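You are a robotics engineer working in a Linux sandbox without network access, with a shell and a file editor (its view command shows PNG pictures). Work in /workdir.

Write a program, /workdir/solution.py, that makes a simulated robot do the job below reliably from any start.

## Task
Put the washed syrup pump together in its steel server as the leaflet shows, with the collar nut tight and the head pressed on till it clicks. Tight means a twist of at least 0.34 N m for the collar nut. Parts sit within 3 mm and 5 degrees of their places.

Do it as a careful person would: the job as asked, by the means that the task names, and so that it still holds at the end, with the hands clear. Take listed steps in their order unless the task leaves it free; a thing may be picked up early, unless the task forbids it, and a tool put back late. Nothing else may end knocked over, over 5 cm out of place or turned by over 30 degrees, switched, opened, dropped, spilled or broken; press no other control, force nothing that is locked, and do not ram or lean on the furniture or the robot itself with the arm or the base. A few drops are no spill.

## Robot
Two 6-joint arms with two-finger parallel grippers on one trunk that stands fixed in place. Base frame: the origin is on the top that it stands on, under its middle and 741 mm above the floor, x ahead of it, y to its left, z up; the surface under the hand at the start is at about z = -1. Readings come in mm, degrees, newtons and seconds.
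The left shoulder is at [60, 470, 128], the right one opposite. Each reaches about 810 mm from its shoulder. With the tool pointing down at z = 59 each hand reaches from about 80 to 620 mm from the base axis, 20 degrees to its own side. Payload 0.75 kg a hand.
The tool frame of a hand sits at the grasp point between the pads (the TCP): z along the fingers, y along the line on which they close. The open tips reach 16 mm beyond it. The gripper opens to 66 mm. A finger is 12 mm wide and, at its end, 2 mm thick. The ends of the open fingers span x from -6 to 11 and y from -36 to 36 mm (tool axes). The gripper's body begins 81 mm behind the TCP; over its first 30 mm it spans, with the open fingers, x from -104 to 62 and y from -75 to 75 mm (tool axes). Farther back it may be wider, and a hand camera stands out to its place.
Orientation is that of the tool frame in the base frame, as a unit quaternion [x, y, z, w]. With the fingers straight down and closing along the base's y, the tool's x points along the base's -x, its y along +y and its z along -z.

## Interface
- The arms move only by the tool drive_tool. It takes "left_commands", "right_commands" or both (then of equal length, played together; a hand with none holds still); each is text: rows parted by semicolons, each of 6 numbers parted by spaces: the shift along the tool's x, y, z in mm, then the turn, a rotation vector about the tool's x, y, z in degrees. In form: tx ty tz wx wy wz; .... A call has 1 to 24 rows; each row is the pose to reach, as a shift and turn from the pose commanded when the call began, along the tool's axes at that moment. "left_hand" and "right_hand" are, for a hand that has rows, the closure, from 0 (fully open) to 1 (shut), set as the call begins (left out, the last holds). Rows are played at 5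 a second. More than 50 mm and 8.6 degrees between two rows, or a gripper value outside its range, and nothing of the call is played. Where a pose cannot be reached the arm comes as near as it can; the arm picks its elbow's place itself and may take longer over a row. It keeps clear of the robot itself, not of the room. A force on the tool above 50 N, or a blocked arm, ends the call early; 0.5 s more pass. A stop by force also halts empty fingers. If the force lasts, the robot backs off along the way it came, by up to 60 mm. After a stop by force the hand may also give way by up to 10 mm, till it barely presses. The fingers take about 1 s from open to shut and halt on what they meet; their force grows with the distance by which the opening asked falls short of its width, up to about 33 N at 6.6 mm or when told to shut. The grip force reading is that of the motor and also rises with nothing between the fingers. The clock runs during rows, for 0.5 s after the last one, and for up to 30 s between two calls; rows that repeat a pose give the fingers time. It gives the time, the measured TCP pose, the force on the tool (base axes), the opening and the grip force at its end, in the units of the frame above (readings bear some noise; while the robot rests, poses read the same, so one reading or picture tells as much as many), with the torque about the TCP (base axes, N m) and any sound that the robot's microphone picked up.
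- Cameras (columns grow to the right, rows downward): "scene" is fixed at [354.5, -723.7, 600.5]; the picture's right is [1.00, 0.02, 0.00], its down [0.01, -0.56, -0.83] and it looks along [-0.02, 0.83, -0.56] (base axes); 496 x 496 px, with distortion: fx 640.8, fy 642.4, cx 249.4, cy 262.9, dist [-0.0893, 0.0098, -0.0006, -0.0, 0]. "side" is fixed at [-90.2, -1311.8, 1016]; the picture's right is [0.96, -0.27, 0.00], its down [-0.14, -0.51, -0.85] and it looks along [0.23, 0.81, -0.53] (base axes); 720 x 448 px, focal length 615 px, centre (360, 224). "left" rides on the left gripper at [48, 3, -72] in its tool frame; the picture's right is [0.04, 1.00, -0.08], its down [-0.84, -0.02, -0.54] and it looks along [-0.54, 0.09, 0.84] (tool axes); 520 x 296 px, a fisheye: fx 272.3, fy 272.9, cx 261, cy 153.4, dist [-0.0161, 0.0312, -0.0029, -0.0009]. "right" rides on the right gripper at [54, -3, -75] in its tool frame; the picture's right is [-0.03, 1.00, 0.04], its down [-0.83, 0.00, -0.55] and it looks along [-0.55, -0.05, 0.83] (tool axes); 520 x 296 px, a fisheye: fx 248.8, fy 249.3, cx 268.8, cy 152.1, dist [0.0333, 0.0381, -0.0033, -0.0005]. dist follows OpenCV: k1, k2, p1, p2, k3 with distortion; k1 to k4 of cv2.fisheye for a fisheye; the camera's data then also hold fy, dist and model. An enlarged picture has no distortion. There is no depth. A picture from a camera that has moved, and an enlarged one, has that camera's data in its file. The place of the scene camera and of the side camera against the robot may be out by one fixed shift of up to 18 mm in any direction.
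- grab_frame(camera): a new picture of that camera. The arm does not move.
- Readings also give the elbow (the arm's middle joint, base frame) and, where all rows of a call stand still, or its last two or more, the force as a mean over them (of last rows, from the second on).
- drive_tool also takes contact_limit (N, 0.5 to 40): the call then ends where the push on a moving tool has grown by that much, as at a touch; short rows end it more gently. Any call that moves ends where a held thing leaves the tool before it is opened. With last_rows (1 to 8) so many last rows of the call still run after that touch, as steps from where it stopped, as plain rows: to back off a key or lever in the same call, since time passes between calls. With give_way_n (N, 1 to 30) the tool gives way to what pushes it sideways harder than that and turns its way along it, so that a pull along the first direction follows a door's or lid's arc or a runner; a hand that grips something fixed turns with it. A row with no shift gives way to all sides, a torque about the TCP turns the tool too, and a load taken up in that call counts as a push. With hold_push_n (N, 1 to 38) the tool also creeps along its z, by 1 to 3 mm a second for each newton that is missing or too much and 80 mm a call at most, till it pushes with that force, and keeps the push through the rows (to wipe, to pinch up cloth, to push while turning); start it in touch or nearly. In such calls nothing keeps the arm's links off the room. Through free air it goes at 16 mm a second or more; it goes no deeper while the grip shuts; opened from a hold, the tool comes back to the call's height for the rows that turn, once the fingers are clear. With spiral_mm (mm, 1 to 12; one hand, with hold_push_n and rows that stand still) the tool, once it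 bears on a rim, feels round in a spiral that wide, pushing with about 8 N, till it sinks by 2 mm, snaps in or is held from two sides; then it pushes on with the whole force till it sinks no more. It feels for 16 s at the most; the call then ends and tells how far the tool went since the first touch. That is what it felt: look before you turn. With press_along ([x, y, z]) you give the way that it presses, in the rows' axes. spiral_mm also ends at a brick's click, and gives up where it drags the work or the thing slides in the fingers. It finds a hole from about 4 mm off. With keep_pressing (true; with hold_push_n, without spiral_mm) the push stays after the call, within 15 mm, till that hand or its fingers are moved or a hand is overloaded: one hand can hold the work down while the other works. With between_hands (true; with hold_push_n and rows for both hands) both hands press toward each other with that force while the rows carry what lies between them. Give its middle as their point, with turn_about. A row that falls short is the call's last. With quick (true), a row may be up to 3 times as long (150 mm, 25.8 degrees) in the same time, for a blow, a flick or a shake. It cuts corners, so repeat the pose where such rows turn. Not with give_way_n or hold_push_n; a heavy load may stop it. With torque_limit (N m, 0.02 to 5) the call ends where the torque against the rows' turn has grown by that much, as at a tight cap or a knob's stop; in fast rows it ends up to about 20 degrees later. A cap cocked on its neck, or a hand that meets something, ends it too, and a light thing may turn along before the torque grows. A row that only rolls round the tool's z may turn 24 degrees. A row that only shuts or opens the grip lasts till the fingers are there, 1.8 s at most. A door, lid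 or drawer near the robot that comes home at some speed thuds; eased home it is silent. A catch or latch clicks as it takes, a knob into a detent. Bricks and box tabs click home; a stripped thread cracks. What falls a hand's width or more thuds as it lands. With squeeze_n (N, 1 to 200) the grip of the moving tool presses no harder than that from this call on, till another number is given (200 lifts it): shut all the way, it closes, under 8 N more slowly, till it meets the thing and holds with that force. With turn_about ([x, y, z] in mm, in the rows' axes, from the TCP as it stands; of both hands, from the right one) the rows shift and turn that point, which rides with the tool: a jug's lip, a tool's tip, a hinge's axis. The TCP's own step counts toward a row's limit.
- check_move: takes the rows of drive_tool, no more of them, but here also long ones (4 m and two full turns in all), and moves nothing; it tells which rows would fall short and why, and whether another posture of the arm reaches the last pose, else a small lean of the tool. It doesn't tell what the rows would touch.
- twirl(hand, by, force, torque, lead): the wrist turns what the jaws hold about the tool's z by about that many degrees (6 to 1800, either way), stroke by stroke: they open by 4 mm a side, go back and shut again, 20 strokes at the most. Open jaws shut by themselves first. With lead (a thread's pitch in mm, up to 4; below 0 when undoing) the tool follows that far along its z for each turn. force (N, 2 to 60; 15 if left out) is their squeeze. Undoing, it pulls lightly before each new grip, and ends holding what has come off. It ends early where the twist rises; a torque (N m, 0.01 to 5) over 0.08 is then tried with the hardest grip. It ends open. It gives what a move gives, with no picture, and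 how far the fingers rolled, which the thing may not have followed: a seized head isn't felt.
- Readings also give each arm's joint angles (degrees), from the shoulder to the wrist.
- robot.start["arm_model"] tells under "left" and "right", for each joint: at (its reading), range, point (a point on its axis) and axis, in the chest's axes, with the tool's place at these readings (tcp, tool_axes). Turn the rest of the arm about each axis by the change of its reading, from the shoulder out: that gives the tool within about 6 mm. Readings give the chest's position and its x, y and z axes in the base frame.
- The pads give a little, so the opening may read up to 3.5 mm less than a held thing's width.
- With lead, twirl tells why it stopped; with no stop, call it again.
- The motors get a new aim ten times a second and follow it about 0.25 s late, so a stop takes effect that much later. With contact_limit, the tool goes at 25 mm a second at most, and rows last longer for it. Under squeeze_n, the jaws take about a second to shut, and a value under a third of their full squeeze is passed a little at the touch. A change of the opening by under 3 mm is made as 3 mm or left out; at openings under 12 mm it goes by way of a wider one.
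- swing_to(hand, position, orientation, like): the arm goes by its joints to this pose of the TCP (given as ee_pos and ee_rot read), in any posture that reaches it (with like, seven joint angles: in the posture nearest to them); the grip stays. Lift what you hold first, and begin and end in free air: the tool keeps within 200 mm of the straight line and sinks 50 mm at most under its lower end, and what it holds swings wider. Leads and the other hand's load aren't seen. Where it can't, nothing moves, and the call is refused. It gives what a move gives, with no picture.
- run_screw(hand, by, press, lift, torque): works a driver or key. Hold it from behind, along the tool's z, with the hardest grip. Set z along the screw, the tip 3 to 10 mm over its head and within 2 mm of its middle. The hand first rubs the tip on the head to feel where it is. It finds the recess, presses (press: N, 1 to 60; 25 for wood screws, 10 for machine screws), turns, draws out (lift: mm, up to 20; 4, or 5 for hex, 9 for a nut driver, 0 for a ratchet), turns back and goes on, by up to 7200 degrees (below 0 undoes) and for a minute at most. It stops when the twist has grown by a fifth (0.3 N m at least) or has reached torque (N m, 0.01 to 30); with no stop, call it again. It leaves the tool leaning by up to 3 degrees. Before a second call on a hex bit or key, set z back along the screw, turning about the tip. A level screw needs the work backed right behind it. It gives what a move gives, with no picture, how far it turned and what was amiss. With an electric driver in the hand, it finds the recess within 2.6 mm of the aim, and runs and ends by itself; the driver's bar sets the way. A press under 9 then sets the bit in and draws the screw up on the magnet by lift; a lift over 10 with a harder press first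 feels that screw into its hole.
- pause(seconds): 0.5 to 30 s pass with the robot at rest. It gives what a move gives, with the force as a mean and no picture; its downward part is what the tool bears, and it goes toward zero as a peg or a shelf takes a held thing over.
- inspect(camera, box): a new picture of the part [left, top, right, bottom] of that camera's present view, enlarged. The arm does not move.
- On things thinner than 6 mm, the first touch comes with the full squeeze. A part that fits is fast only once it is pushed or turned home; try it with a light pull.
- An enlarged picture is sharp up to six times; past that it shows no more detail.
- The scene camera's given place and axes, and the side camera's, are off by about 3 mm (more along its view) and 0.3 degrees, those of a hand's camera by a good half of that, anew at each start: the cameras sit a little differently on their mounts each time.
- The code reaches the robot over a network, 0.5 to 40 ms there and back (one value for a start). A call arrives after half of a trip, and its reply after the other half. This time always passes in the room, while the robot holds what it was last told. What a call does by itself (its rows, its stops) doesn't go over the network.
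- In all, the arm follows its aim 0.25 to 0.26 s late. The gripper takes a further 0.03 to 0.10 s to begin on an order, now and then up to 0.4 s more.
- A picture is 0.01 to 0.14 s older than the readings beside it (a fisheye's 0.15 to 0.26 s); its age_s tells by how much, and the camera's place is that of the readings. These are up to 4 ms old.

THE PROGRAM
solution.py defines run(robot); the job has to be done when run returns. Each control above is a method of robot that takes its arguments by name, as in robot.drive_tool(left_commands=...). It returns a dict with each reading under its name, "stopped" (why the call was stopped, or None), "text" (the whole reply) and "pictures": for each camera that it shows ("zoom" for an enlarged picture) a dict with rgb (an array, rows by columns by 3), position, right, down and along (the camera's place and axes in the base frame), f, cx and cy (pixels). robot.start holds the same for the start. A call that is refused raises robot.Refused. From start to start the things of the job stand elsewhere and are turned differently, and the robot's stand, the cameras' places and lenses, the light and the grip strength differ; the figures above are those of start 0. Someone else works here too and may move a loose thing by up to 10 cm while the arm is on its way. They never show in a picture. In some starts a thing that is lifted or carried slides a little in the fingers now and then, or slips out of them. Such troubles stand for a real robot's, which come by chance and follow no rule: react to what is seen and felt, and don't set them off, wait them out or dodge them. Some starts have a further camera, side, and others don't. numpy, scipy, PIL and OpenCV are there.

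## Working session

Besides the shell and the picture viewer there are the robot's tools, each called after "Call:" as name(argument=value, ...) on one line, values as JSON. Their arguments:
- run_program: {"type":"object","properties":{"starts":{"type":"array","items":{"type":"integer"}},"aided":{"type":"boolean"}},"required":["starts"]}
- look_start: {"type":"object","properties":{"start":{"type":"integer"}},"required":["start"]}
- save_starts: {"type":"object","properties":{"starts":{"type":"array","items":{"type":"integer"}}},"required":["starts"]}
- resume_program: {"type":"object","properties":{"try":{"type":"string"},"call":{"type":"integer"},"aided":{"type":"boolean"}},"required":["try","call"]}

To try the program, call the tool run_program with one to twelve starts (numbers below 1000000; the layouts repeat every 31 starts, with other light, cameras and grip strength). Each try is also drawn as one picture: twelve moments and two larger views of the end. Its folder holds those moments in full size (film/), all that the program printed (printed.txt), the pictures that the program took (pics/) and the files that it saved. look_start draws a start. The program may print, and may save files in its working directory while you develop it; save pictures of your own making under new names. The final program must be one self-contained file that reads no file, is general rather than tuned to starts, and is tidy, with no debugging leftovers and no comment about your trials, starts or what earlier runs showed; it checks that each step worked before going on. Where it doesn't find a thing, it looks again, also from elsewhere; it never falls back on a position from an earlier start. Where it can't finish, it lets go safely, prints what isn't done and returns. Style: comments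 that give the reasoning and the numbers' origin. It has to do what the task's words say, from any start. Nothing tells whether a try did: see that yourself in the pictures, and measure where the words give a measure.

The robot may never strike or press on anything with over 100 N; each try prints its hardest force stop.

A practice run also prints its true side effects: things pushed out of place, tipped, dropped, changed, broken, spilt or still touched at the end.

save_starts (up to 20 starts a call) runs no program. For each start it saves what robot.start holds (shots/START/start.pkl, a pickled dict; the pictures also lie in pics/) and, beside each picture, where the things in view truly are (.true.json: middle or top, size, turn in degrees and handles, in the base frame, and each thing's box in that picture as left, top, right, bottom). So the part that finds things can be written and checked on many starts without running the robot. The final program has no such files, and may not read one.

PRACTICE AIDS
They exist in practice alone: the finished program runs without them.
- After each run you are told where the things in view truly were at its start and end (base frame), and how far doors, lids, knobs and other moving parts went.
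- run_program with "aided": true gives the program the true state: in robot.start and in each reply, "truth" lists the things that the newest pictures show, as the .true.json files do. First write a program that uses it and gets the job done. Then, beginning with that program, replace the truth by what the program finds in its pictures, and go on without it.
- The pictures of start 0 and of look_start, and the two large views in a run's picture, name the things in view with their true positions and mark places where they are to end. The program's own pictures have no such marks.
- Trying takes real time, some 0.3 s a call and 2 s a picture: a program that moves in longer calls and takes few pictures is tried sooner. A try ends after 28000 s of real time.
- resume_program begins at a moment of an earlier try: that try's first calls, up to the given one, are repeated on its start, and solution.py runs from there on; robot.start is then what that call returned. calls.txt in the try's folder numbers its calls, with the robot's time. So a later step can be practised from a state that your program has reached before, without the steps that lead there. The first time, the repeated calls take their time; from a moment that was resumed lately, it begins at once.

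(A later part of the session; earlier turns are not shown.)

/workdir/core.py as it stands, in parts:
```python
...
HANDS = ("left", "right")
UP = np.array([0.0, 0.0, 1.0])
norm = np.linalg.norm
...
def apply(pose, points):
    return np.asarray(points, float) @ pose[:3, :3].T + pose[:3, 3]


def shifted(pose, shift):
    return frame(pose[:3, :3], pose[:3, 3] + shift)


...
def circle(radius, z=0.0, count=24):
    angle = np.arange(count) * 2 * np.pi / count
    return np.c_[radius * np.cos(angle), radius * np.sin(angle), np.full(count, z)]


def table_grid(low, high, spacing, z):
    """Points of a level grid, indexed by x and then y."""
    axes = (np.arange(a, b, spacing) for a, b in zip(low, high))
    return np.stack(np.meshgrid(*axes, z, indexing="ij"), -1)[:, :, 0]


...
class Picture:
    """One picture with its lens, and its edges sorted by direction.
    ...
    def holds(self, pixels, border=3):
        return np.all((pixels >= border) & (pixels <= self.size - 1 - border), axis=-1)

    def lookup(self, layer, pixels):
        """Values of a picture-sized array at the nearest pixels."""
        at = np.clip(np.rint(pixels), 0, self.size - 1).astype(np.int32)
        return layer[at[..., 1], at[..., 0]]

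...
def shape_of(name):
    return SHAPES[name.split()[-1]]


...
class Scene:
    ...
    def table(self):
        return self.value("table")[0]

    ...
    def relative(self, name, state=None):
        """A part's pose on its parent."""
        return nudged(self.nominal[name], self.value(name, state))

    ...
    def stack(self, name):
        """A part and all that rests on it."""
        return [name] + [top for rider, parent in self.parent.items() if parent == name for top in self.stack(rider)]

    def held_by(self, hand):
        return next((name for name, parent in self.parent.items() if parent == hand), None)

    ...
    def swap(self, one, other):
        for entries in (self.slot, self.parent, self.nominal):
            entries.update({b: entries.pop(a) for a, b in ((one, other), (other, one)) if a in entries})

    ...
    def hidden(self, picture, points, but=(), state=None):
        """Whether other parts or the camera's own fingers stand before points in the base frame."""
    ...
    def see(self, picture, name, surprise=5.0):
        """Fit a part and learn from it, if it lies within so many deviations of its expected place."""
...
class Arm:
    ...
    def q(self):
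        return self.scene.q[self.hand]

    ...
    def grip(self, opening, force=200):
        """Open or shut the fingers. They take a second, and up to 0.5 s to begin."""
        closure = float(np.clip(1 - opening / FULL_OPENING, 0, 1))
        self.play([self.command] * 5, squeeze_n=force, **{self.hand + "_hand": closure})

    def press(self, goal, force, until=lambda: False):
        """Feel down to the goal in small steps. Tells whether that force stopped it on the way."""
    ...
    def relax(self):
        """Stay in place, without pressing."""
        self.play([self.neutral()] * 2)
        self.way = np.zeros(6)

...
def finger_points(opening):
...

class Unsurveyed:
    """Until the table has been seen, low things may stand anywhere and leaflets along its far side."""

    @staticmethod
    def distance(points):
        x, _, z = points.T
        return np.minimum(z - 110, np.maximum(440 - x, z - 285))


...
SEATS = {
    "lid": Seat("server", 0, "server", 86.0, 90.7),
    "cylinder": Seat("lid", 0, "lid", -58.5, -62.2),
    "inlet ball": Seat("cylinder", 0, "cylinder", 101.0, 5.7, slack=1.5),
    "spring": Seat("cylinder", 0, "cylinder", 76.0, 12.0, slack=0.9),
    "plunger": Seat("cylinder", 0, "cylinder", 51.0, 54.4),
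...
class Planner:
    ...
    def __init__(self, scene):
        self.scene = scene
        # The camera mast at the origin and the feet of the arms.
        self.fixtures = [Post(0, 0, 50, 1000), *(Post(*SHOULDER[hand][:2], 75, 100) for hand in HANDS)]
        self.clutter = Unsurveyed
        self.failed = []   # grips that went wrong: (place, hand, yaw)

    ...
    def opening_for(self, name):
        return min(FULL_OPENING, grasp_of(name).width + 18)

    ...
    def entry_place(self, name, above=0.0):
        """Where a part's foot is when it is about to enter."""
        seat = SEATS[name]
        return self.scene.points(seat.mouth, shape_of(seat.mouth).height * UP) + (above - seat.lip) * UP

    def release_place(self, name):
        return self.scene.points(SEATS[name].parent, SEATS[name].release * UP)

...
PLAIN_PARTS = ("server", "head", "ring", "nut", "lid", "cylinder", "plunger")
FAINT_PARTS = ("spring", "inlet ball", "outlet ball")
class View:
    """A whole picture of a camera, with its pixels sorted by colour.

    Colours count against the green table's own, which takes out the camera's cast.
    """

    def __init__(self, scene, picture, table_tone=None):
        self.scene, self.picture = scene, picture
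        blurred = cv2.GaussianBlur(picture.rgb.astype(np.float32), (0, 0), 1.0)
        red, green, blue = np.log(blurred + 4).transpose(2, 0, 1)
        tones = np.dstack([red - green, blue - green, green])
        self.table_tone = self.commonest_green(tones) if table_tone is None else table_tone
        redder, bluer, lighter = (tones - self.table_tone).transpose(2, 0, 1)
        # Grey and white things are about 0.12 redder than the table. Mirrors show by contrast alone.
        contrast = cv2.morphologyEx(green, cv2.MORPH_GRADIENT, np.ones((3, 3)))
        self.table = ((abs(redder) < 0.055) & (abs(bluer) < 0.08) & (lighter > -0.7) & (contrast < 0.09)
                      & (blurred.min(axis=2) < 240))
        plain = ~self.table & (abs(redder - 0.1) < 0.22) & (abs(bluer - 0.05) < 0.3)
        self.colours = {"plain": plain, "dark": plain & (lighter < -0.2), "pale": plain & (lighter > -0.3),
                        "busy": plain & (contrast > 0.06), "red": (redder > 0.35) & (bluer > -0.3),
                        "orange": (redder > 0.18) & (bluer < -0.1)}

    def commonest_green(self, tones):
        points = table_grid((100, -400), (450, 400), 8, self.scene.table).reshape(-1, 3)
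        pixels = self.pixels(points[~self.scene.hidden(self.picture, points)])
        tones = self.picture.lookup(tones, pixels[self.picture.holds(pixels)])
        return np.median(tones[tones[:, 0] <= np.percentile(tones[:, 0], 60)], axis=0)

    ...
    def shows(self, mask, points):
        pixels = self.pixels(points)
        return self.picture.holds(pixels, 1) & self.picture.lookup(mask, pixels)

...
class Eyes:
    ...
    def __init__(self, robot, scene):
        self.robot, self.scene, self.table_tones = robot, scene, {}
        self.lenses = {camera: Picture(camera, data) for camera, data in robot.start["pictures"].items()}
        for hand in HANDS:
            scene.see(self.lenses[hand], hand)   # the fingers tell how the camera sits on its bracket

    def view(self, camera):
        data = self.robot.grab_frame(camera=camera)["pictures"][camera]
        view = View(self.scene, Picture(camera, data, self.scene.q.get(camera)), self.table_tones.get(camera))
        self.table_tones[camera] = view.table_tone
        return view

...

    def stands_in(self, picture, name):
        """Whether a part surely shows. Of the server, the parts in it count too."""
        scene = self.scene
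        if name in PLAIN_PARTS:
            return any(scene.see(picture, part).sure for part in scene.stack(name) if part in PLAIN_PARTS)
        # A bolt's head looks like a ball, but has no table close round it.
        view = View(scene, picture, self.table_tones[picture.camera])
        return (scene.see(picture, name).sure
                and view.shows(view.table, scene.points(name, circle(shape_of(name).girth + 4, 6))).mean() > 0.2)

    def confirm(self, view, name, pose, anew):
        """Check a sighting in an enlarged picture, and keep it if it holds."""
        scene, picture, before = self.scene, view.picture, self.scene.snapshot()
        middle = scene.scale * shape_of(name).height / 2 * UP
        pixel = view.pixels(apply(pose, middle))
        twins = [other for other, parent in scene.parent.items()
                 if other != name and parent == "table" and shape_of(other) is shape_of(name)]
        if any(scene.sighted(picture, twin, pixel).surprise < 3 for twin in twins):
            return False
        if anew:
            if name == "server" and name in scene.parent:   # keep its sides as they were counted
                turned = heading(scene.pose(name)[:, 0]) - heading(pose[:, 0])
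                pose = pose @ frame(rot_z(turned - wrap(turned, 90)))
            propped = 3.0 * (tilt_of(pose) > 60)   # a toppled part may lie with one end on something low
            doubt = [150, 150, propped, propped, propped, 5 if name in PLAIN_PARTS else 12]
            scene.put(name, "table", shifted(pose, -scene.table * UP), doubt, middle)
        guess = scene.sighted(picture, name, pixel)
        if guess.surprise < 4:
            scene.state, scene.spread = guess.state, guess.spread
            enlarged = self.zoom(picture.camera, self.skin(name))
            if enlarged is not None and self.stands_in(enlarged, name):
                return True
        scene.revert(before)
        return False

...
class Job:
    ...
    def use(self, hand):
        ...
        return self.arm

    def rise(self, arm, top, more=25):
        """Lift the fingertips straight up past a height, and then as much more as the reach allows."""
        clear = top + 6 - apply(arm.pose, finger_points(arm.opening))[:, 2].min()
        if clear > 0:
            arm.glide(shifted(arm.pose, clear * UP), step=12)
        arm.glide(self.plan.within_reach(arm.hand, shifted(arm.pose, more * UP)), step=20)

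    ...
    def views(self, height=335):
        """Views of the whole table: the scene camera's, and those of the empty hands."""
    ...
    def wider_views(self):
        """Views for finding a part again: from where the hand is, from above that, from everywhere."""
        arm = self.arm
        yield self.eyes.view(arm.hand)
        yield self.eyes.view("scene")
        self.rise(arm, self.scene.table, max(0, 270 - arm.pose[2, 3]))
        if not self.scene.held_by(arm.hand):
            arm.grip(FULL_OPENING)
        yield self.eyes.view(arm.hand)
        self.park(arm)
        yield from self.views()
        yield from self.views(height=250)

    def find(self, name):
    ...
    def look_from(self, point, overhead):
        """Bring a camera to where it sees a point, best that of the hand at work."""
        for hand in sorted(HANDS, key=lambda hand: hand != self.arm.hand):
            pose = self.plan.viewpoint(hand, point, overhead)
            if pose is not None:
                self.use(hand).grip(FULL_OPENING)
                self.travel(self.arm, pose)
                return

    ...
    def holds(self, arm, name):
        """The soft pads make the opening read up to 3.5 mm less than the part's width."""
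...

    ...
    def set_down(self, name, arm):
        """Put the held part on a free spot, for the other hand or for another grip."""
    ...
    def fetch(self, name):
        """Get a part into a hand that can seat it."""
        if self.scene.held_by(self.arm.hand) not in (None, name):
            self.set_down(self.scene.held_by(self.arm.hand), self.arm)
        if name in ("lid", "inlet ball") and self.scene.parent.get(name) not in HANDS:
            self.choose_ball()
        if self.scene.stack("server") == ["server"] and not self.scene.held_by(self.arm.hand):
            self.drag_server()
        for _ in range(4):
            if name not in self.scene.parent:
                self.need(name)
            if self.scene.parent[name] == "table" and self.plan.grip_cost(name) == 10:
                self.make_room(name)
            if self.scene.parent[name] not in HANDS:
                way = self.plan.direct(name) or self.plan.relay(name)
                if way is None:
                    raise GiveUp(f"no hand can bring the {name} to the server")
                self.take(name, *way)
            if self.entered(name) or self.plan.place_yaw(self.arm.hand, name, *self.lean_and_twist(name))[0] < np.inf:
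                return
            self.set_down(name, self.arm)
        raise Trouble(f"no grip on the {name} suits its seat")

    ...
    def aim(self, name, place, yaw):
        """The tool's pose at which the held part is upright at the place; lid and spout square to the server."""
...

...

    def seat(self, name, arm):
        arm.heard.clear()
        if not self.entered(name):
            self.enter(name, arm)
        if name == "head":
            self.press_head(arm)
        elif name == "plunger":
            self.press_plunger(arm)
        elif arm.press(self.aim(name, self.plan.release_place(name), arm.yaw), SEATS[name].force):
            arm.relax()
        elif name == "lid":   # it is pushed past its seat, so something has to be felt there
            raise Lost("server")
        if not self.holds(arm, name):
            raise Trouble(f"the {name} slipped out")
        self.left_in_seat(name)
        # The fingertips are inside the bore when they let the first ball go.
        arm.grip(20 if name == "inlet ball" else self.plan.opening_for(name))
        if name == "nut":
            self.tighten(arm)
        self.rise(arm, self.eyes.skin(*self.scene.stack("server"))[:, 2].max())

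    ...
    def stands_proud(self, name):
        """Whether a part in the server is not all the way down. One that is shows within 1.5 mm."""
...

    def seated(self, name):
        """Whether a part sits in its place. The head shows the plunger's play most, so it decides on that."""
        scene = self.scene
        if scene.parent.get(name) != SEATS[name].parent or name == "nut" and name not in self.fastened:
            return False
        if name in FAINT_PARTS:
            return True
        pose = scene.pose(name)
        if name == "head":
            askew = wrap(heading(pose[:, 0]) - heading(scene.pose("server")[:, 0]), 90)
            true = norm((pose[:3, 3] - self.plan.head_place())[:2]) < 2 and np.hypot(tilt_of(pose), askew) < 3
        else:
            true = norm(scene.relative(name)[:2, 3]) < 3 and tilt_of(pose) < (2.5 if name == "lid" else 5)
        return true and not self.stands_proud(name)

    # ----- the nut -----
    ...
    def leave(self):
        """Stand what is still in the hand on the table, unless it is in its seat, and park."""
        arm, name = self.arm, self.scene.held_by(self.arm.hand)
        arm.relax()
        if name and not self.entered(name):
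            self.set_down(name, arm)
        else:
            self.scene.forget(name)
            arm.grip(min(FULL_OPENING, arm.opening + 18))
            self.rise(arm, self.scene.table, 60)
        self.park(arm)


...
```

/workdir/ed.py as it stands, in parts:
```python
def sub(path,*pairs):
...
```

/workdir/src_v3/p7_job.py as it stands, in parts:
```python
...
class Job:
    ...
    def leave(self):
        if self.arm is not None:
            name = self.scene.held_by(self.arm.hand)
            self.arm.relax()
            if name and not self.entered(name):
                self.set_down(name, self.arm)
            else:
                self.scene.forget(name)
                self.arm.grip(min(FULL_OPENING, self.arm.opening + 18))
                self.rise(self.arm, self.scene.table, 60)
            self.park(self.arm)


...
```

```bash
cd /workdir && cat src/p1_base.py; cat t54.py; cat t55.py; cat ed.py
```

```text
"""Assemble the syrup pump in its server, in the leaflet's order.

The arms read their pose some millimetres and degrees wrong, while the parts fit with under a
millimetre of play. So one Kalman filter holds the parts' places together with the errors of
arms and cameras, and every picture corrects it by laying the parts' known outlines on the
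picture's edges. Moves are planned against that map and servoed joint by joint.

Units are mm, degrees and newtons. A pose is a 4 x 4 matrix in the base frame.
"""
import contextlib
import itertools

import cv2
import numpy as np
from scipy.ndimage import distance_transform_edt, map_coordinates
from scipy.spatial import ConvexHull
from scipy.spatial.transform import Rotation

HANDS = ("left", "right")
UP = np.array([0.0, 0.0, 1.0])
norm = np.linalg.norm


class Trouble(Exception):
    """A step did not work out. The caller looks again and retries."""


class GiveUp(Exception):
    """The job cannot be finished."""


class Bump(Trouble):
    """A hand met something where the map has free air."""


class NoWay(Trouble):
    """The map shows no clear way for a hand."""


class Lost(Trouble):
    """A part does not show where the map has it."""

    def __init__(self, name):
        super().__init__(f"the {name} is not where it was")
        self.name = name


# ---------------------------------------------------------------------------------------------
# Geometry
# ---------------------------------------------------------------------------------------------

def rot_y(angle):
    c, s = np.cos(np.radians(angle)), np.sin(np.radians(angle))
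    return np.array([[c, 0, s], [0, 1, 0], [-s, 0, c]])


def rot_z(angle):
    c, s = np.cos(np.radians(angle)), np.sin(np.radians(angle))
    return np.array([[c, -s, 0], [s, c, 0], [0, 0, 1]])


def turn(vector):
    """Rotation matrix of a rotation vector."""
    return cv2.Rodrigues(np.radians(np.asarray(vector, float)))[0]


def turn_of(matrix):
    """Rotation vector of a rotation matrix."""
    return np.degrees(Rotation.from_matrix(matrix[:3, :3]).as_rotvec())


def frame(rotation=np.eye(3), position=(0, 0, 0)):
    pose = np.eye(4)
    pose[:3, :3], pose[:3, 3] = rotation, position
    return pose


def inverse(pose):
    return frame(pose[:3, :3].T, -pose[:3, :3].T @ pose[:3, 3])


def apply(pose, points):
    return np.asarray(points, float) @ pose[:3, :3].T + pose[:3, 3]


def shifted(pose, shift):
    return frame(pose[:3, :3], pose[:3, 3] + shift)


def nudged(pose, step):
    """The pose shifted by step[:3] and turned about its own origin by step[3:6]."""
    return frame(turn(step[3:6]) @ pose[:3, :3], pose[:3, 3] + step[:3])


def step_between(start, end):
    """The step for which nudged(start, step) is end."""
    return np.r_[end[:3, 3] - start[:3, 3], turn_of(end[:3, :3] @ start[:3, :3].T)]


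def unit(vectors):
    return vectors / (norm(vectors, axis=-1, keepdims=True) + 1e-12)


def heading(vector):
    return np.degrees(np.arctan2(vector[1], vector[0]))


def wrap(angle, period=360):
    return (angle + period / 2) % period - period / 2


def tilt_of(pose):
    return np.degrees(np.arccos(np.clip(pose[2, 2], -1, 1)))


def circle(radius, z=0.0, count=24):
    angle = np.arange(count) * 2 * np.pi / count
    return np.c_[radius * np.cos(angle), radius * np.sin(angle), np.full(count, z)]


def table_grid(low, high, spacing, z):
    """Points of a level grid, indexed by x and then y."""
    axes = (np.arange(a, b, spacing) for a, b in zip(low, high))
    return np.stack(np.meshgrid(*axes, z, indexing="ij"), -1)[:, :, 0]


def pointing_down(yaw, lean=0.0):
    """Tool axes with a level closing line. The camera looks toward the heading yaw, and the
    fingers swing that way by lean."""
    return rot_z(yaw) @ rot_y(180 - lean)


def yaw_of(axes):
    return heading(axes[:, 1]) - 90


def holder(held, stand=np.eye(4)):
    """The tool's pose, at yaw 0 in the frame stand, at which a part that it holds so stands on that frame."""
    up = held[:3, 2]
    ahead = unit(np.cross((0, 1, 0), up))
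    return stand @ frame([ahead, np.cross(up, ahead), up]) @ frame(position=-held[:3, 3])


def lean_and_twist(held):
    """The tool's lean when a part that it holds so is upright, and the part's yaw less the tool's."""
    pose = holder(held)
    return heading((-pose[2, 2], pose[0, 2])), heading(pose @ held[:, 0])


# ---------------------------------------------------------------------------------------------
# Arm kinematics (lengths and ranges as in robot.start["arm_model"])
# ---------------------------------------------------------------------------------------------

SHOULDER = {"left": np.array([60.0, 470.0, 128.0]), "right": np.array([60.0, -470.0, 128.0])}
UPPER_ARM, FOREARM, WRIST_TO_TCP = np.array([60.0, 0.0, 300.0]), 300.0, 199.8
UPPER_ARM_SKEW = np.degrees(np.arctan2(UPPER_ARM[0], UPPER_ARM[2]))
# The ranges, less room for the friction lead. The elbow also keeps off its stretched pose
# (11 degrees) and the wrist off its straight one, where small shifts need large turns.
JOINT_LOW = np.array([-170, -98, 24, -120, 15, -170])
JOINT_HIGH = np.array([170, 65, 165, 120, 121, 170])


def arm_points(hand, q):
    """Elbow, wrist and tool pose at the joint angles q, counted as for the right arm."""
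    axes = rot_z(q[0]) @ rot_y(q[1])
    elbow = SHOULDER[hand] + axes @ UPPER_ARM
    axes = axes @ rot_y(q[2])
    wrist = elbow + FOREARM * axes[:, 2]
    axes = axes @ rot_z(q[3]) @ rot_y(q[4]) @ rot_z(q[5])
    return elbow, wrist, frame(axes, wrist + WRIST_TO_TCP * axes[:, 2])


def forward(hand, q):
    return arm_points(hand, q)[2]


def joints_for(hand, pose):
    """Joint angles with the elbow up and the wrist bent down; beyond reach, the stretched arm."""
    wrist = pose[:3, 3] - WRIST_TO_TCP * pose[:3, 2] - SHOULDER[hand]
    upper = norm(UPPER_ARM)
    cosine = np.clip((wrist @ wrist - upper ** 2 - FOREARM ** 2) / (2 * upper * FOREARM), -1, 1)
    bend = np.arccos(cosine)
    slope = np.arctan2(norm(wrist[:2]), wrist[2]) - np.arctan2(FOREARM * np.sin(bend),
                                                               upper + FOREARM * cosine)
    waist = heading(wrist)
    shoulder, elbow = np.degrees(slope) - UPPER_ARM_SKEW, np.degrees(bend) + UPPER_ARM_SKEW
    rest = (rot_z(waist) @ rot_y(shoulder + elbow)).T @ pose[:3, :3]
    return np.array([waist, shoulder, elbow, heading(rest[:, 2]), tilt_of(rest),
                     heading((-rest[2, 0], rest[2, 1]))])


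def in_range(q):
    """Whether these joints, counted from the waist on, are within their ranges."""
    return bool(np.all((q > JOINT_LOW[:len(q)]) & (q < JOINT_HIGH[:len(q)])))


def shoulder_load(q, weight):
    """Gravity's torque on the shoulder (N m) with this weight in the hand, for links of 2.2 kg in all.

    The shoulder lifts briskly up to about 9, and only at a creep by 10.9.
    """
    levers = np.sin(np.radians([q[1] + UPPER_ARM_SKEW, q[1] + q[2], q[1] + q[2] + q[4]]))
    return levers @ ((6.1, 3.44, 0.77) + weight * np.array([norm(UPPER_ARM), FOREARM, WRIST_TO_TCP]) / 1000)


def weight_of(name):
    return 3.0 if name == "lid" else 0.5 if name else 0.0


def read_pose(reply, hand):
    return frame(Rotation.from_quat(reply[hand + "_ee_rot"]).as_matrix(), reply[hand + "_ee_pos"])


# ---------------------------------------------------------------------------------------------
# Pictures
# ---------------------------------------------------------------------------------------------

class Picture:
    """One picture with its lens, and its edges sorted by direction.

    A hand's picture keeps the joint readings q that it was taken at; without, it rides with the hand.
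    """

    DIRECTIONS = 8

    def __init__(self, camera, data, q=None):
        self.camera, self.data, self.q, self.rgb = camera, data, q, np.asarray(data["rgb"])
        axes = np.array([data["right"], data["down"], data["along"]]).T
        self.given = frame(Rotation.from_matrix(axes).as_matrix(), data["position"])
        self.size = np.array(self.rgb.shape[1::-1])
        # Lifting the dark tones gives the black nut's edges as much weight as the white parts'.
        self.smooth = cv2.GaussianBlur(255 * (self.rgb.astype(np.float32) / 255) ** 0.75, (0, 0), 0.8)
        self._edges = self._distances = None

    def project(self, points):
        """Pixels of points in the camera's frame; those behind it land far outside."""
        x, y, z = np.moveaxis(points, -1, 0)
        data = self.data
        if data.get("model") == "fisheye":
            radius = np.hypot(x, y) + 1e-9
            angle = np.arctan2(radius, z)
            gain = angle * np.polyval([*data["dist"][::-1], 1], np.minimum(angle, 1.4) ** 2) / radius
            a, b = x * gain, y * gain
        else:
            a, b = x / np.maximum(z, 1), y / np.maximum(z, 1)
            if data.get("dist") is not None:
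                k1, k2, p1, p2, k3 = data["dist"]
                r2 = np.minimum(a * a + b * b, 1)
                gain = 1 + r2 * (k1 + r2 * (k2 + r2 * k3))
                a, b = (a * gain + 2 * p1 * a * b + p2 * (r2 + 2 * a * a),
                        b * gain + p1 * (r2 + 2 * b * b) + 2 * p2 * a * b)
        pixels = np.stack([data["f"] * a + data["cx"], data.get("fy", data["f"]) * b + data["cy"]], -1)
        return np.where(z[..., None] > 1, pixels - 0.5, -1e4)   # cx, cy count from the first pixel's corner

    def holds(self, pixels, border=3):
        return np.all((pixels >= border) & (pixels <= self.size - 1 - border), axis=-1)

    def lookup(self, layer, pixels):
        """Values of a picture-sized array at the nearest pixels."""
        at = np.clip(np.rint(pixels), 0, self.size - 1).astype(np.int32)
        return layer[at[..., 1], at[..., 0]]

    def normals(self, points, tangents):
        along = self.project(points + 0.05 * tangents) - self.project(points)
        return unit(along[:, ::-1] * (1, -1))

    @property
    def edges(self):
        """Canny edges of the strongest colour channel: mask, direction, least slope that counts."""
        if self._edges is None:
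            dx, dy = (cv2.Sobel(self.smooth, cv2.CV_32F, *order) for order in ((1, 0), (0, 1)))
            channel = np.argmax(dx * dx + dy * dy, axis=2)[..., None]
            dx, dy = (np.take_along_axis(d, channel, 2)[..., 0] for d in (dx, dy))
            # Most of a picture is plain, so a low percentile of the slope measures its grain.
            least = max(14.0, 2.6 * np.percentile(np.hypot(dx, dy), 25))
            mask = cv2.Canny(dx.astype(np.int16), dy.astype(np.int16), least, 2 * least, L2gradient=True)
            self._edges = mask > 0, np.degrees(np.arctan2(dy, dx)), least / 8   # Sobel's gain is 8
        return self._edges

    def edge_distance(self, pixels, normals):
        """Distance from each pixel to the nearest edge that runs about the same way."""
        sector = 180 / self.DIRECTIONS
        if self._distances is None:
            mask, direction, _ = self.edges
            self._distances = np.stack([
                cv2.distanceTransform(np.uint8(~(mask & (abs(wrap(direction - k * sector, 180)) < sector))),
                                      cv2.DIST_L2, 3) for k in range(self.DIRECTIONS)], -1).clip(0, self.size[0])
        layer = np.rint(heading(normals.T) / sector).astype(int) % self.DIRECTIONS
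        at = np.clip(np.rint(pixels), 0, self.size - 1).astype(np.int32)
        return self._distances[at[..., 1], at[..., 0], layer]

    def nearest_edge(self, pixels, normals, reach):
        """Offset along each normal to the likeliest edge within reach, and whether there is one."""
        offsets = np.arange(-reach - 1.5, reach + 1.51, 0.5)
        line = (pixels[:, None] + offsets[:, None] * normals[:, None]).astype(np.float32)
        side = (normals[:, None, ::-1] * (1, -1)).astype(np.float32)

        def colours(at):
            return cv2.remap(self.smooth, at, None, cv2.INTER_LINEAR, borderMode=cv2.BORDER_REPLICATE)

        before, on, after = colours(line - side), colours(line), colours(line + side)
        mean = (before + on + after) / 3
        slope = abs(mean[:, 4:] - mean[:, :-4]).max(axis=2) / 2
        askew = abs(after - before)[:, 2:-2].max(axis=2) / 2
        offsets, middle = offsets[3:-3], slope[:, 1:-1]
        peak = ((middle > slope[:, :-2]) & (middle >= slope[:, 2:]) & (middle > self.edges[2])
                & (askew[:, 1:-1] < 0.6 * middle))
        merit = peak * middle ** 0.4 * np.exp(-(offsets / reach) ** 2)
        row, best = np.arange(len(pixels)), merit.argmax(axis=1)
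        a, b, c = (slope[row, best + k] for k in range(3))
        fraction = np.clip(0.5 * (a - c) / np.minimum(a - 2 * b + c, -1e-6), -1, 1)
        return offsets[best] + 0.5 * fraction, merit[row, best] > 0
"""RUN ck calls...: pictures with their table masks"""
exec(open('/workdir/t30.py').read())
run=sys.argv[1];job=restore(None,f'{run}/ck_{sys.argv[2]}.pkl');want=[int(a) for a in sys.argv[3:]];ims=[]
for i,(n,kw,r) in enumerate(load(run)):
    if i in want:
        c=kw['camera'];p=Picture(c,dec(list(r['pictures'].values())[0]));v=View(job.scene,p,job.eyes.table_tones[c])
        b=np.log(cv2.GaussianBlur(p.rgb.astype(np.float32),(0,0),1)+4);t=np.dstack([b[...,0]-b[...,1],b[...,2]-b[...,1],b[...,1]])-v.table_tone
        print(i,c,'tone',v.table_tone,'here',np.percentile(t.reshape(-1,3),[20,50,80],axis=0).round(2).tolist(),'table',v.table.mean().round(2))
        m=p.rgb.copy();m[v.table]=m[v.table]//2+np.uint8([0,0,120])
        ims.append(np.vstack([cv2.resize(a,(int(380*a.shape[1]/a.shape[0]),380)) for a in(p.rgb,m)]))
cv2.imwrite('/workdir/m.png',np.hstack(ims)[...,::-1])
exec(open('/workdir/t30.py').read())
for run in sys.argv[1:]:
    job=restore(None,f'{run}/ck_lid.pkl');Z={}
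    for i,(n,kw,r) in zip(range(420),load(run)):
        if n=='inspect' and 'pictures' in r and len(Z.setdefault(kw['camera'],[]))<9:
            a=dec(r['pictures']['zoom'])['rgb'];b=np.log(cv2.GaussianBlur(a.astype(np.float32),(0,0),1)+4)[::6,::6].reshape(-1,3)
            t=np.c_[b[:,0]-b[:,1],b[:,2]-b[:,1],b[:,1]];Z[kw['camera']].append(np.median(t[t[:,0]<np.percentile(t[:,0],50)],0))
    print(run[-3:],*[f"{c[0]} full {job.eyes.table_tones[c]} zoom {np.median(Z[c],0)}" for c in sorted(Z)])
def sub(path,*pairs):
    path='/workdir/'+path;s=open(path).read()
    for a,b in zip(pairs[::2],pairs[1::2]):
        assert s.count(a)==1,(s.count(a),a[:70]);s=s.replace(a,b)
    open(path,'w').write(s)
def swap(path,first,last,new):
    """replace from the start of `first` up to (not including) `last`"""
    path='/workdir/'+path;s=open(path).read();assert s.count(first)==1,(s.count(first),first)
    i=s.index(first);j=s.index(last,i+len(first)) if last else len(s);open(path,'w').write(s[:i]+new+s[j:])
```

```bash
cd /workdir && cat t30.py; ls runs | tail -20 | tr '\n' ' '; cat > t56.py <<'EOF'
import glob,re,numpy as np
R=[]
for f in sorted(glob.glob('/workdir/runs/0[34]*/dev.txt')):
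    for l in open(f):
        m=re.match(r'\s*#(\d+) confirm (\w+) (\w+) (\d) (lying)? ?score ([\d.]+) err (\d+) share ([\d.]+) n (\d+) sur ([\d.]+) (\w+)',l)
        if m: R.append((f.split('/')[-2],int(m[1]),m[2],m[3].split('_')[-1],int(m[4]),float(m[6]),int(m[7]),float(m[8]),int(m[9]),float(m[10]),m[11]=='True'))
for k in ('ball','spring'):
    for cam in (('scene',),('left','right')):
        T=[r for r in R if r[3]==k and r[2] in cam and r[8]>0 and r[6]<45];F=[r for r in R if r[3]==k and r[2] in cam and r[8]>0 and r[6]>=45]
        b=np.arange(0.3,1.01,.05)
        print(k,cam,'true',np.histogram([r[7] for r in T],b)[0],'rej>=sure',sum(1 for r in T if not r[10] and r[7]>(.6 if k=='ball' else .47)),'false',np.histogram([r[7] for r in F],b)[0],'false acc',[(r[0],r[1],r[6]) for r in F if r[10]][:6])
EOF
python3 t56.py; grep -h missing runs/0[34]*/printed.txt | sort | uniq -c
```

```text
import sys,os,glob
os.makedirs('/tmp/mock',exist_ok=True);os.chdir('/tmp/mock')
exec(''.join(open(f).read() for f in sorted(glob.glob('/workdir/src/p*.py')))+open('/workdir/devtail.py').read())
class Z: n=0
ROBOT[0]=Z
def load(run):
    f=open(f'/workdir/runs/{run}/log.pkl','rb')
    while True:
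        try: yield pickle.load(f)
        except Exception: break
def dec(p): return p if p['rgb'].ndim==3 else dict(p,rgb=cv2.imdecode(p['rgb'],cv2.IMREAD_COLOR))
def survey_views(run):
    job=restore(None,run+'/ck_lid.pkl');n=int([l for l in open(f'/workdir/runs/{run}/dev.txt') if l.startswith('CK lid')][0].split()[-1]);V=[]
    for i,(name,kw,r) in zip(range(n+1),load(run)):
        if 'left_ee_pos' in r: last=r
        if name=='grab_frame':
            c=kw['camera'];V.append(View(job.scene,Picture(c,dec(r['pictures'][c]),joints_for(c,read_pose(last,c)) if c in HANDS else None),job.eyes.table_tones[c]))
    return job,V
042_start72 042_start99 043_start124 043_start128 043_start131 043_start134 043_start137 043_start138 043_start139 043_start141 043_start142 044_start156 044_start157 044_start158 044_start160 044_start161 044_start163 044_start164 044_start171 044_start174 ball ('scene',) true [ 0  0  0  0  1  0  0  5  2 12 28 13  6  0] rej>=sure 0 false [2 2 1 1 1 3 0 2 0 0 1 0 0 0] false acc [('043_start139', 19, 239)]
ball ('left', 'right') true [0 3 1 2 1 4 3 1 1 0 0 0 0 0] rej>=sure 1 false [11 18  8  9  4  3  0  2  0  0  0  0  0  0] false acc []
spring ('scene',) true [ 0  0  3  1  0  4 22  5  3  0  0  0  0  0] rej>=sure 1 false [4 0 0 0 0 0 0 0 0 0 0 0 0 0] false acc []
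spring ('left', 'right') true [ 1  1 11  6  7  6  1  0  0  0  0  0  0  0] rej>=sure 13 false [16  3  2  0  1  0  0  1  0  0  0  0  0  0] false acc [('043_start138', 317, 999)]
      1 missing ['spring', 'outlet ball']
```

```bash
cd /workdir && cat > /tmp/p.py <<'EOF'
import sys; sys.path.insert(0,'/workdir')
from ed import *
sub('src/p6_find.py',
'''    """A whole picture of a camera, with its pixels sorted by colour.

    Colours count against the green table's own, which takes out the camera's cast.
    """

    def __init__(self, scene, picture, table_tone=None):
''','''    """A picture with its pixels sorted by colour.

    Colours count against the green table's own, which takes out the camera's cast. Where that tone
    is not known yet, it is taken from points that mostly show bare table.
    """

    def __init__(self, scene, picture, bare, table_tone=None):
''',
'self.commonest_green(tones) if','self.commonest_green(tones, bare) if',
'''    def commonest_green(self, tones):
        points = table_grid((100, -400), (450, 400), 8, self.scene.table).reshape(-1, 3)
        pixels = self.pixels(points[~self.scene.hidden(self.picture, points)])
        tones = self.picture.lookup(tones, pixels[self.picture.holds(pixels)])
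''','''    def commonest_green(self, tones, points):
        pixels = self.pixels(points[~self.scene.hidden(self.picture, points)])
        tones = self.picture.lookup(tones, pixels[self.picture.holds(pixels)])
        if not len(tones):
            return np.full(3, np.inf)   # so nothing counts as table
''',
'''        self.robot, self.scene, self.table_tones = robot, scene, {}
''','''        self.robot, self.scene, self.table_tones = robot, scene, {}
        self.doubtful = []   # sightings that call for a closer look: (share of the outline, place)
''',
'''        view = View(self.scene, Picture(camera, data, self.scene.q.get(camera)), self.table_tones.get(camera))
''','''        middle = table_grid((100, -400), (450, 400), 8, self.scene.table).reshape(-1, 3)
        view = View(self.scene, Picture(camera, data, self.scene.q.get(camera)), middle, self.table_tones.get(camera))
''',
'self.stands_in(enlarged, name)','self.stands_in(view, enlarged, name)')
swap('src/p6_find.py','    def stands_in(','    def confirm(','''    def stands_in(self, view, enlarged, name):
        """Whether a part surely shows in an enlarged piece of a view. Of the server, the parts in it count too."""
        scene, place = self.scene, self.scene.pose(name)[:3, 3]
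        fit = scene.see(enlarged, name)
        if fit:
            self.doubtful.append((fit.share, place))
        if name in PLAIN_PARTS:
            return fit.sure or any(scene.see(enlarged, part).sure
                                   for part in scene.stack(name)[1:] if part in PLAIN_PARTS)
        # A bolt's head looks like a ball, but has no table close round it. The enlarged picture has its own cast.
        near = table_grid(place[:2] - 60, place[:2] + 60, 3, scene.table).reshape(-1, 3)
        close = View(scene, enlarged, near[view.shows(view.table, near)])
        around = scene.points(name, circle(shape_of(name).girth + 4, 6))
        return fit.sure and close.shows(close.table, around).mean() > 0.2

''')
sub('src/p5_plan.py','"cylinder", 76.0, 12.0','"cylinder", 80.0, 12.0',
'''class Unsurveyed:''','''def lowest_tip(pose, opening):
    return apply(pose, finger_points(opening))[:, 2].min()


class Unsurveyed:''',
'# grips that went wrong: (place, hand, yaw)','# grips that went wrong: (hand, pose)')
sub('src/p7_job.py',
'''        clear = top + 6 - apply(arm.pose, finger_points(arm.opening))[:, 2].min()
''','''        clear = top + 6 - lowest_tip(arm.pose, arm.opening)
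''',
'''    def rise(self, arm, top, more=25):
''','''    def carried(self):
        """The part that a hand holds, or None. That hand is put to work, since the other may have been searching."""
        self.use(next(filter(self.scene.held_by, HANDS), self.arm.hand))
        return self.scene.held_by(self.arm.hand)

    def rise(self, arm, top, more=25):
''',
'''from above that, from everywhere."""
        arm = self.arm
''','''from above that, from everywhere, from close by."""
        arm, self.eyes.doubtful, visited = self.arm, [], []
''',
'''        yield from self.views(height=250)
''','''        for _, place in sorted(self.eyes.doubtful, key=lambda pair: -pair[0]):
            if all(norm(place - other) > 40 for other in visited):
                visited.append(place)
                self.look_from(place, overhead=False)
                yield self.eyes.view(self.arm.hand)
        yield from self.views(height=250)
''',
'''            if pose is not None:
                self.use(hand).grip''','''            if pose is not None and not self.scene.held_by(hand):
                self.use(hand).grip''',
'''        if self.scene.held_by(self.arm.hand) not in (None, name):
            self.set_down(self.scene.held_by(self.arm.hand), self.arm)
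''','''        if self.carried() not in (None, name):
            self.set_down(self.carried(), self.arm)
''',
'''== ["server"] and not self.scene.held_by(self.arm.hand):''','''== ["server"] and not self.carried():''',
'''        elif arm.press(self.aim(name, self.plan.release_place(name), arm.yaw), SEATS[name].force):
''','''        elif arm.press(self.release_pose(name, arm), SEATS[name].force):
''',
'''    def seat(self, name, arm):
''','''    def release_pose(self, name, arm):
        """The fingertips stay above the mouth. If they opened in the cylinder's bore, they would lift it out."""
        pose = self.aim(name, self.plan.release_place(name), arm.yaw)
        too_deep = self.plan.entry_place(name, 1.5)[2] - lowest_tip(pose, arm.opening)
        return shifted(pose, max(0, too_deep) * (name in FAINT_PARTS) * UP)

    def seat(self, name, arm):
''',
'''        # The fingertips are inside the bore when they let the first ball go.
        arm.grip(20 if name == "inlet ball" else self.plan.opening_for(name))
''','''        arm.grip(20 if name == "inlet ball" else self.plan.opening_for(name))   # less than the bore just below
''',
'''        return true and not self.stands_proud(name)
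''','''        return true and not self.stands_proud(name) and scene.relative(name)[2, 3] > SEATS[name].rest - 12
''',
'''        arm, name = self.arm, self.scene.held_by(self.arm.hand)
        arm.relax()
        if name and not''','''        self.arm.relax()
        name, arm = self.carried(), self.arm
        if name and not''')
EOF
python3 /tmp/p.py && sed -i 's/View(job.scene,Picture(c,dec(r\[.pictures.\]\[c\]),joints_for(c,read_pose(last,c)) if c in HANDS else None),job/View(job.scene,Picture(c,dec(r["pictures"][c]),joints_for(c,read_pose(last,c)) if c in HANDS else None),None,job/' t30.py && sed -i 's/View(job.scene,p,job/View(job.scene,p,None,job/' t54.py && python3 build.py full.py && awk 'length>120' core.py; grep -n "View(" *.py | grep -v "^core\|^solution" | cut -c1-120; cat mock.py | head -70
```

```text
t25.py:8:    s=pickle.load(open(f'shots/{st}/start.pkl','rb'));sc=Scene(s);v=View(sc,Picture('scene',s['pictures']['scen
t26.py:5:    s=pickle.load(open(f'shots/{st}/start.pkl','rb'));sc=Scene(s);v=View(sc,Picture('scene',s['pictures']['scen
t30.py:17:            c=kw['camera'];V.append(View(job.scene,Picture(c,dec(r["pictures"][c]),joints_for(c,read_pose(last
t40.py:10:                c=kw['camera'];V.append(View(sc,Picture(c,dec(r['pictures'][c]),joints_for(c,read_pose(last,c)
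t54.py:6:        c=kw['camera'];p=Picture(c,dec(list(r['pictures'].values())[0]));v=View(job.scene,p,None,job.eyes.table
"""logic-only dry run from a survey checkpoint: ideal arm, fits always succeed"""
import sys,os,time,subprocess,glob
os.makedirs('/tmp/mock',exist_ok=True);os.chdir('/tmp/mock')
exec(''.join(open(f).read() for f in sorted(glob.glob('/workdir/src/p*.py')))+open('/workdir/devtail.py').read())
class Mock:
    class Refused(Exception): pass
    def __init__(s): s.start={};s.turned=0;s.M=0
    def drive_tool(s,**kw):
        job=s.job;sc=job.scene;h='left' if 'left_commands' in kw else 'right';a=job.arms[h]
        rows=np.array([r.split() for r in kw[h+'_commands'].split(';')],float);P=[np.eye(4)]+[frame(turn(r[3:]),r[:3]) for r in rows]
        for p,q in zip(P,P[1:]):
            d=step_between(p,q);assert norm(d[:3])<=50 and norm(d[3:])<=8.6,d
        qc=joints_for(h,a.command@P[-1]);lo,hi=qc-a.lead(qc,1),qc-a.lead(qc,-1)
        q=a.q
        for p in P[1:]:
            qc=joints_for(h,a.command@p);q=np.clip(q,qc-a.lead(qc,1),qc-a.lead(qc,-1))
            if (q<JOINT_LOW-4).any() or (q>JOINT_HIGH+4).any(): dlog('  RANGE',q);s.bad+=1
        r=dict(stopped=None,heard=None)
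        for k in HANDS:
            p=forward(k,q if k==h else sc.q[k]);r[k+'_ee_pos']=p[:3,3];r[k+'_ee_rot']=Rotation.from_matrix(p[:3,:3]).as_quat();r[k+'_opening']=sc.opening[k];r[k+'_force']=[0,0,14*s.M];r[k+'_moment']=[0,0,0.6*s.M]
        if h+'_hand' in kw:
            o=66*(1-kw[h+'_hand']);r[h+'_opening']=o if o>0 else grasp_of(s.name).width*sc.scale-1
        if 'torque_limit' in kw:
            s.turned+=abs(turn_of(P[-1])[2])
            if s.turned>900: r['stopped']='torque';sc.nominal['nut'][2,3]=20.3
        if s.name=='lid' and sc.parent['lid']==h and job.entered('lid'):
            deep=sc.points('server',90.6*UP)[2]-(sc.tool(h,q)@sc.relative('lid'))[2,3]
            if deep>0: r[h+'_force']=[0,0,15];r[h+'_ee_pos']=r[h+'_ee_pos']+deep*UP
        if s.name=='plunger' and sc.parent['plunger']==h and job.entered('plunger'):
            deep=sc.points('cylinder',54.4*UP)[2]-(sc.tool(h,q)@sc.relative('plunger'))[2,3]
            if deep>0: r[h+'_force']=[0,0,25];r[h+'_ee_pos']=r[h+'_ee_pos']+deep*UP
        if s.name=='head' and job.entered('head') and job.scene.pose('head')[2,3]<job.plan.head_place()[2]+1: r['heard']='snap'
        if s.name=='head' and sc.parent['head']==h and job.entered('head'):
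            deep=job.plan.head_place()[2]-(sc.tool(h,q)@sc.relative('head'))[2,3]
            if deep>0: r[h+'_force']=[0,0,25];r[h+'_ee_pos']=r[h+'_ee_pos']+deep*UP
        return r
    def inspect(s,camera,box): return dict(pictures=dict(zoom=s.job.eyes.lenses[camera].data))
    def grab_frame(s,camera): return dict(pictures={camera:s.job.eyes.lenses[camera].data})
Logged.put=lambda *a:None
Scene.see=lambda s,p,n,**k:Fit(0.9,100)
Eyes.search=lambda s,v,m:None
overlay=lambda *a:None;save=lambda *a:None;relief_picture=lambda *a:None
for path in sys.argv[1:]:
    open('dev.txt','w');m=Mock();m.bad=0;job=m.job=restore(m,path if path.endswith('pkl') else path+'/ck_lid.pkl');t=time.time()
    [a.__dict__.setdefault('band',Arm.BAND) for a in job.arms.values()];job.scene.__dict__.setdefault('pinned',{});job.plan.__dict__.setdefault('failed',[])
    def th(arm,w,job=job,m=m):
        m.M=1;r=Job.twist_home(job,arm,w);m.M=0;return r
    job.twist_home=th
    if path=='031_start32': job.scene.put('outlet ball','table',frame(position=(464,64,0)),[0]*6);job.plan.clutter.clear(job.scene)
    _co=Job.close_on
    def co(n,*a,job=job,m=m):
        old,m.name=m.name,n;_co(job,n,*a);m.name=old
    job.close_on=co
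    try:
        for n in PARTS[1:]: m.name=n;job.persist(job.install,n)
        job.leave()
    except (Trouble,GiveUp) as e: print('FAILED',n,e)
    print(path,'bad',m.bad,'t',round(time.time()-t),'relays',[l.split()[2][:3] for l in open('dev.txt') if 'set_down' in l],[l.strip().split(' ',2)[2] for l in open('dev.txt') if ' stroke' in l])
```

```bash
cd /workdir && for r in 160 164; do echo == $r; awk '/CK lid/,/CK cyl/' runs/044_start$r/dev.txt | grep -v confirm | cut -c1-170 | sed -n '1,75p' | grep -n -E "check_mouth|press|TROUBLE|raised|take|heard" | head -36; done; echo == 174; grep -B12 -A3 "met something" runs/044_start174/dev.txt | cut -c1-170 | head -30
```

```text
== 160
8:#60 take raised Trouble('the lid was moved')
9:#60 fetch raised Trouble('the lid was moved')
10:TROUBLE None the lid was moved
18:#84 take lid right open 42.1 lean/twist [ 4.5 66.7] mid [3.48 0.05 8.3 ] 
24:#93 check_mouth lid off [ 0.19 -0.32  5.28] tilt 0.3 lean 4.4 mid [3.71 0.02 9.07] 
26:#98 check_mouth lid off [-0.   -0.38  4.32] tilt 0.1 lean 4.3 mid [ 3.71 -0.    9.13] 
27:#100 press firm True miss [ 1.43  2.08  3.84  0.33 -0.5  -0.32] F [-0.4, -1.0, 10.5] 
29:#102 check_mouth lid off [-2.57  0.08  5.49] tilt 1.2 lean 4.4 mid [ 4.3  -0.06  8.34] 
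31:#104 check_mouth lid off [-0.72 -0.73  2.96] tilt 0.1 lean 4.3 mid [ 4.25 -0.08  8.44] 
32:#106 press firm True miss [ 2.37  0.97  3.41  0.29 -0.63  0.02] F [-0.8, -0.6, 15.9] 
34:#108 check_mouth lid off [-2.34  0.5   5.  ] tilt 1.6 lean 4.1 mid [ 4.42 -0.17  7.77] 
36:#110 check_mouth lid off [-1.21  0.09  3.59] tilt 0.4 lean 4.2 mid [ 4.37 -0.18  7.82] 
37:#112 press firm True miss [ 2.44  1.63  4.66  0.77 -0.92 -0.1 ] F [-1.2, -2.2, 14.2] 
39:#114 check_mouth lid off [-0.42 -1.32  3.68] tilt 0.9 lean 4.9 mid [ 4.45 -0.18  7.51] 
41:#123 check_mouth lid off [ 0.7  -0.99  3.04] tilt 1.0 lean 4.9 mid [ 4.46 -0.19  7.5 ] 
43:#132 check_mouth lid off [ 0.41 -1.22  3.05] tilt 1.0 lean 4.9 mid [ 4.49 -0.19  7.48] 
44:#138 press firm True miss [ 0.2  -0.79  0.73  0.27 -0.6  -0.34] F [-4.0, -5.5, 10.1] 
46:#140 check_mouth lid off [-0.89  0.73  4.85] tilt 2.3 lean 3.8 mid [ 4.71 -0.12  7.76] 
48:#148 check_mouth lid off [-0.84  0.9   3.12] tilt 0.4 lean 4.0 mid [ 4.79 -0.11  7.58] 
50:#156 check_mouth lid off [-0.24  1.39  3.29] tilt 0.2 lean 4.0 mid [ 4.82 -0.11  7.51] 
51:#158 press firm True miss [ 2.74  2.79  4.54  0.73 -0.86 -0.09] F [-1.1, -1.2, 15.1] 
53:#160 check_mouth lid off [1.13 1.33 5.85] tilt 1.0 lean 5.2 mid [ 4.85 -0.14  7.07] 
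55:#169 check_mouth lid off [ 1.56 -0.46  3.92] tilt 1.6 lean 4.9 mid [ 4.72 -0.13  7.46] 
57:#178 check_mouth lid off [ 1.88 -0.15  3.  ] tilt 1.8 lean 4.9 mid [ 4.74 -0.13  7.47] 
59:#187 check_mouth lid off [ 1.44 -0.29  3.93] tilt 1.6 lean 4.9 mid [ 4.71 -0.12  7.55] 
60:#199 press firm True miss [ 3.22  1.86  4.9   0.97 -1.44 -0.  ] F [-1.6, -1.0, 12.0] 
62:#201 check_mouth lid off [0.8  0.74 4.07] tilt 1.2 lean 6.1 mid [ 4.57 -0.13  7.56] 
64:#210 check_mouth lid off [1.68 1.03 3.08] tilt 1.5 lean 6.2 mid [ 4.67 -0.13  7.45] 
66:#215 check_mouth lid off [0.9  0.7  3.23] tilt 0.1 lean 6.4 mid [ 4.75 -0.13  7.21] 
67:#217 press firm True miss [ 3.02  2.06  4.86  0.37 -0.66 -0.17] F [-1.7, -1.3, 14.9] 
68:#217 enter raised Trouble('the lid does not go in')
69:#217 seat raised Trouble('the lid does not go in')
70:TROUBLE lid the lid does not go in
== 164
6:#62 take raised Lost('the lid is not where it was')
7:#62 fetch raised Lost('the lid is not where it was')
8:TROUBLE None the lid is not where it was
16:#96 take lid right open 40.4 lean/twist [ 34.  -42.8] mid [ 5.35 -0.05  9.53] 
22:#107 check_mouth lid off [-0.49  0.97  4.73] tilt 0.3 lean 34.0 mid [ 5.78 -0.07  8.88] 
24:#110 check_mouth lid off [-0.81 -0.11  2.85] tilt 0.1 lean 34.0 mid [ 5.77 -0.09  8.89] 
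26:#119 check_mouth lid off [0.22 0.15 2.95] tilt 0.1 lean 34.1 mid [ 5.76 -0.1   8.93] 
27:#121 press firm True miss [ 0.06 -0.44  3.83  0.4  -0.37  0.11] F [-5.0, -5.3, 13.4] 
29:#123 check_mouth lid off [-1.64 -0.16  5.07] tilt 0.1 lean 34.1 mid [ 5.82 -0.16  8.81] 
31:#132 check_mouth lid off [-0.33  0.94  3.1 ] tilt 0.5 lean 34.1 mid [ 5.81 -0.17  8.85] 
33:#141 check_mouth lid off [-1.48  0.16  3.17] tilt 0.7 lean 34.2 mid [ 5.85 -0.18  8.8 ] 
34:#143 press firm True miss [ 0.77  0.55  4.83  0.45  0.09 -0.17] F [-3.6, -6.6, 14.3] 
36:#145 check_mouth lid off [-0.47  1.25  4.64] tilt 0.3 lean 34.3 mid [ 5.87 -0.18  8.78] 
38:#151 check_mouth lid off [-0.96  1.5   2.69] tilt 0.5 lean 34.2 mid [ 5.86 -0.18  8.78] 
40:#160 check_mouth lid off [-0.31  0.05  1.95] tilt 0.5 lean 34.3 mid [ 5.89 -0.17  8.77] 
42:#169 check_mouth lid off [-0.44  1.76  1.87] tilt 0.4 lean 33.9 mid [ 5.91 -0.17  8.73] 
43:#174 press firm True miss [ 2.09 -1.11  5.32  0.14 -0.55 -0.26] F [-3.0, -4.6, 14.2] 
45:#176 check_mouth lid off [-1.89 -1.4   4.46] tilt 0.3 lean 34.0 mid [ 5.91 -0.15  8.74] 
47:#179 check_mouth lid off [-0.93 -0.95  3.55] tilt 0.2 lean 33.9 mid [ 5.93 -0.14  8.71] 
48:#181 press firm True miss [ 0.72  1.25  6.69  0.33 -0.4   0.26] F [-4.0, -4.9, 14.4] 
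50:#183 check_mouth lid off [-0.16 -0.18  4.93] tilt 0.5 lean 34.1 mid [ 5.99 -0.13  8.57] 
52:#186 check_mouth lid off [0.79 1.21 3.27] tilt 0.4 lean 34.1 mid [ 5.99 -0.13  8.57] 
53:#189 press firm True miss [ 1.11  1.33  7.22  0.85 -0.22 -0.7 ] F [-2.8, -2.7, 15.2] 
55:#191 check_mouth lid off [-1.07 -2.65  5.63] tilt 0.5 lean 34.1 mid [ 6.01 -0.11  8.48] 
57:#200 check_mouth lid off [ 0.06 -1.39  2.54] tilt 0.6 lean 34.1 mid [ 6.04 -0.1   8.48] 
58:#204 press firm True miss [ 2.79  1.38  6.87  0.8  -1.18  0.4 ] F [0.3, -2.0, 12.4] 
60:#206 check_mouth lid off [1.2  0.06 5.86] tilt 0.2 lean 34.1 mid [ 6.05 -0.09  8.43] 
62:#215 check_mouth lid off [ 1.67 -0.58  2.64] tilt 0.6 lean 34.1 mid [ 6.04 -0.09  8.46] 
63:#217 press firm True miss [ 3.17  1.74  7.57  0.6  -0.53 -0.76] F [0.4, -0.3, 11.4] 
64:#217 enter raised Trouble('the lid does not go in')
65:#217 seat raised Trouble('the lid does not go in')
66:TROUBLE lid the lid does not go in
72:#229 check_mouth lid off [ 0.02 -0.26  5.72] tilt 0.3 lean 34.1 mid [ 6.03 -0.05  8.43] 
74:#238 check_mouth lid off [-0.55 -0.93  2.72] tilt 0.4 lean 34.1 mid [ 6.05 -0.06  8.42] 
== 174
#346 check_mouth spring off [ 5.15 -3.47  8.99] tilt 6.8 lean 20.2 mid [ 0.98 -0.01  5.48] 
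  #355 l cyl:94/119/0.8 rin:88/60/0.2 lid:67/49/1.2 spr:62/221/0.6
#355 check_mouth spring off [-0.06 -0.85  4.72] tilt 0.4 lean 20.6 mid [0.7  0.01 3.27] 
#367 press firm False miss [ 0.8  -0.67  0.41 -0.29 -0.25 -0.05] F [2.2, -2.9, 10.4] 
  #368 l cyl:84/111/0.9 rin:88/56/0.6 lid:63/49/0.6 spr:62/220/2.3
#368 check_mouth spring off [ 1.68 -0.48 -2.87] tilt 1.9 lean 19.2 mid [0.37 0.04 0.79] 
  #370 l cyl:86/112/1.0 lid:61/54/1.3 rin:93/41/0.6 spr:63/220/0.7
#370 check_mouth spring off [-6.48  0.11  6.95] tilt 0.8 lean 18.8 mid [ 0.69  0.04 -0.02] 
  #379 l lid:57/58/2.5 cyl:87/55/0.9 spr:58/212/2.1
#379 check_mouth spring off [-7.07  1.21  1.27] tilt 0.6 lean 18.1 mid [-3.71  0.   -7.33] 
  #388 l cyl:84/63/1.2 lid:69/64/1.8 spr:59/208/0.5
#388 check_mouth spring off [-2.55  1.33 -8.09] tilt 1.1 lean 17.9 mid [-3.67 -0.   -7.46] 
#392 enter raised Bump('the left hand met something')
#392 seat raised Bump('the left hand met something')
TROUBLE spring the left hand met something
  #398 confirm scene server 1  score 0.66 err 5 share 0.77 n 141 sur 1.4 True
#398 find server True 
#398 direct spring ('right', 74, 15, 0) 
```

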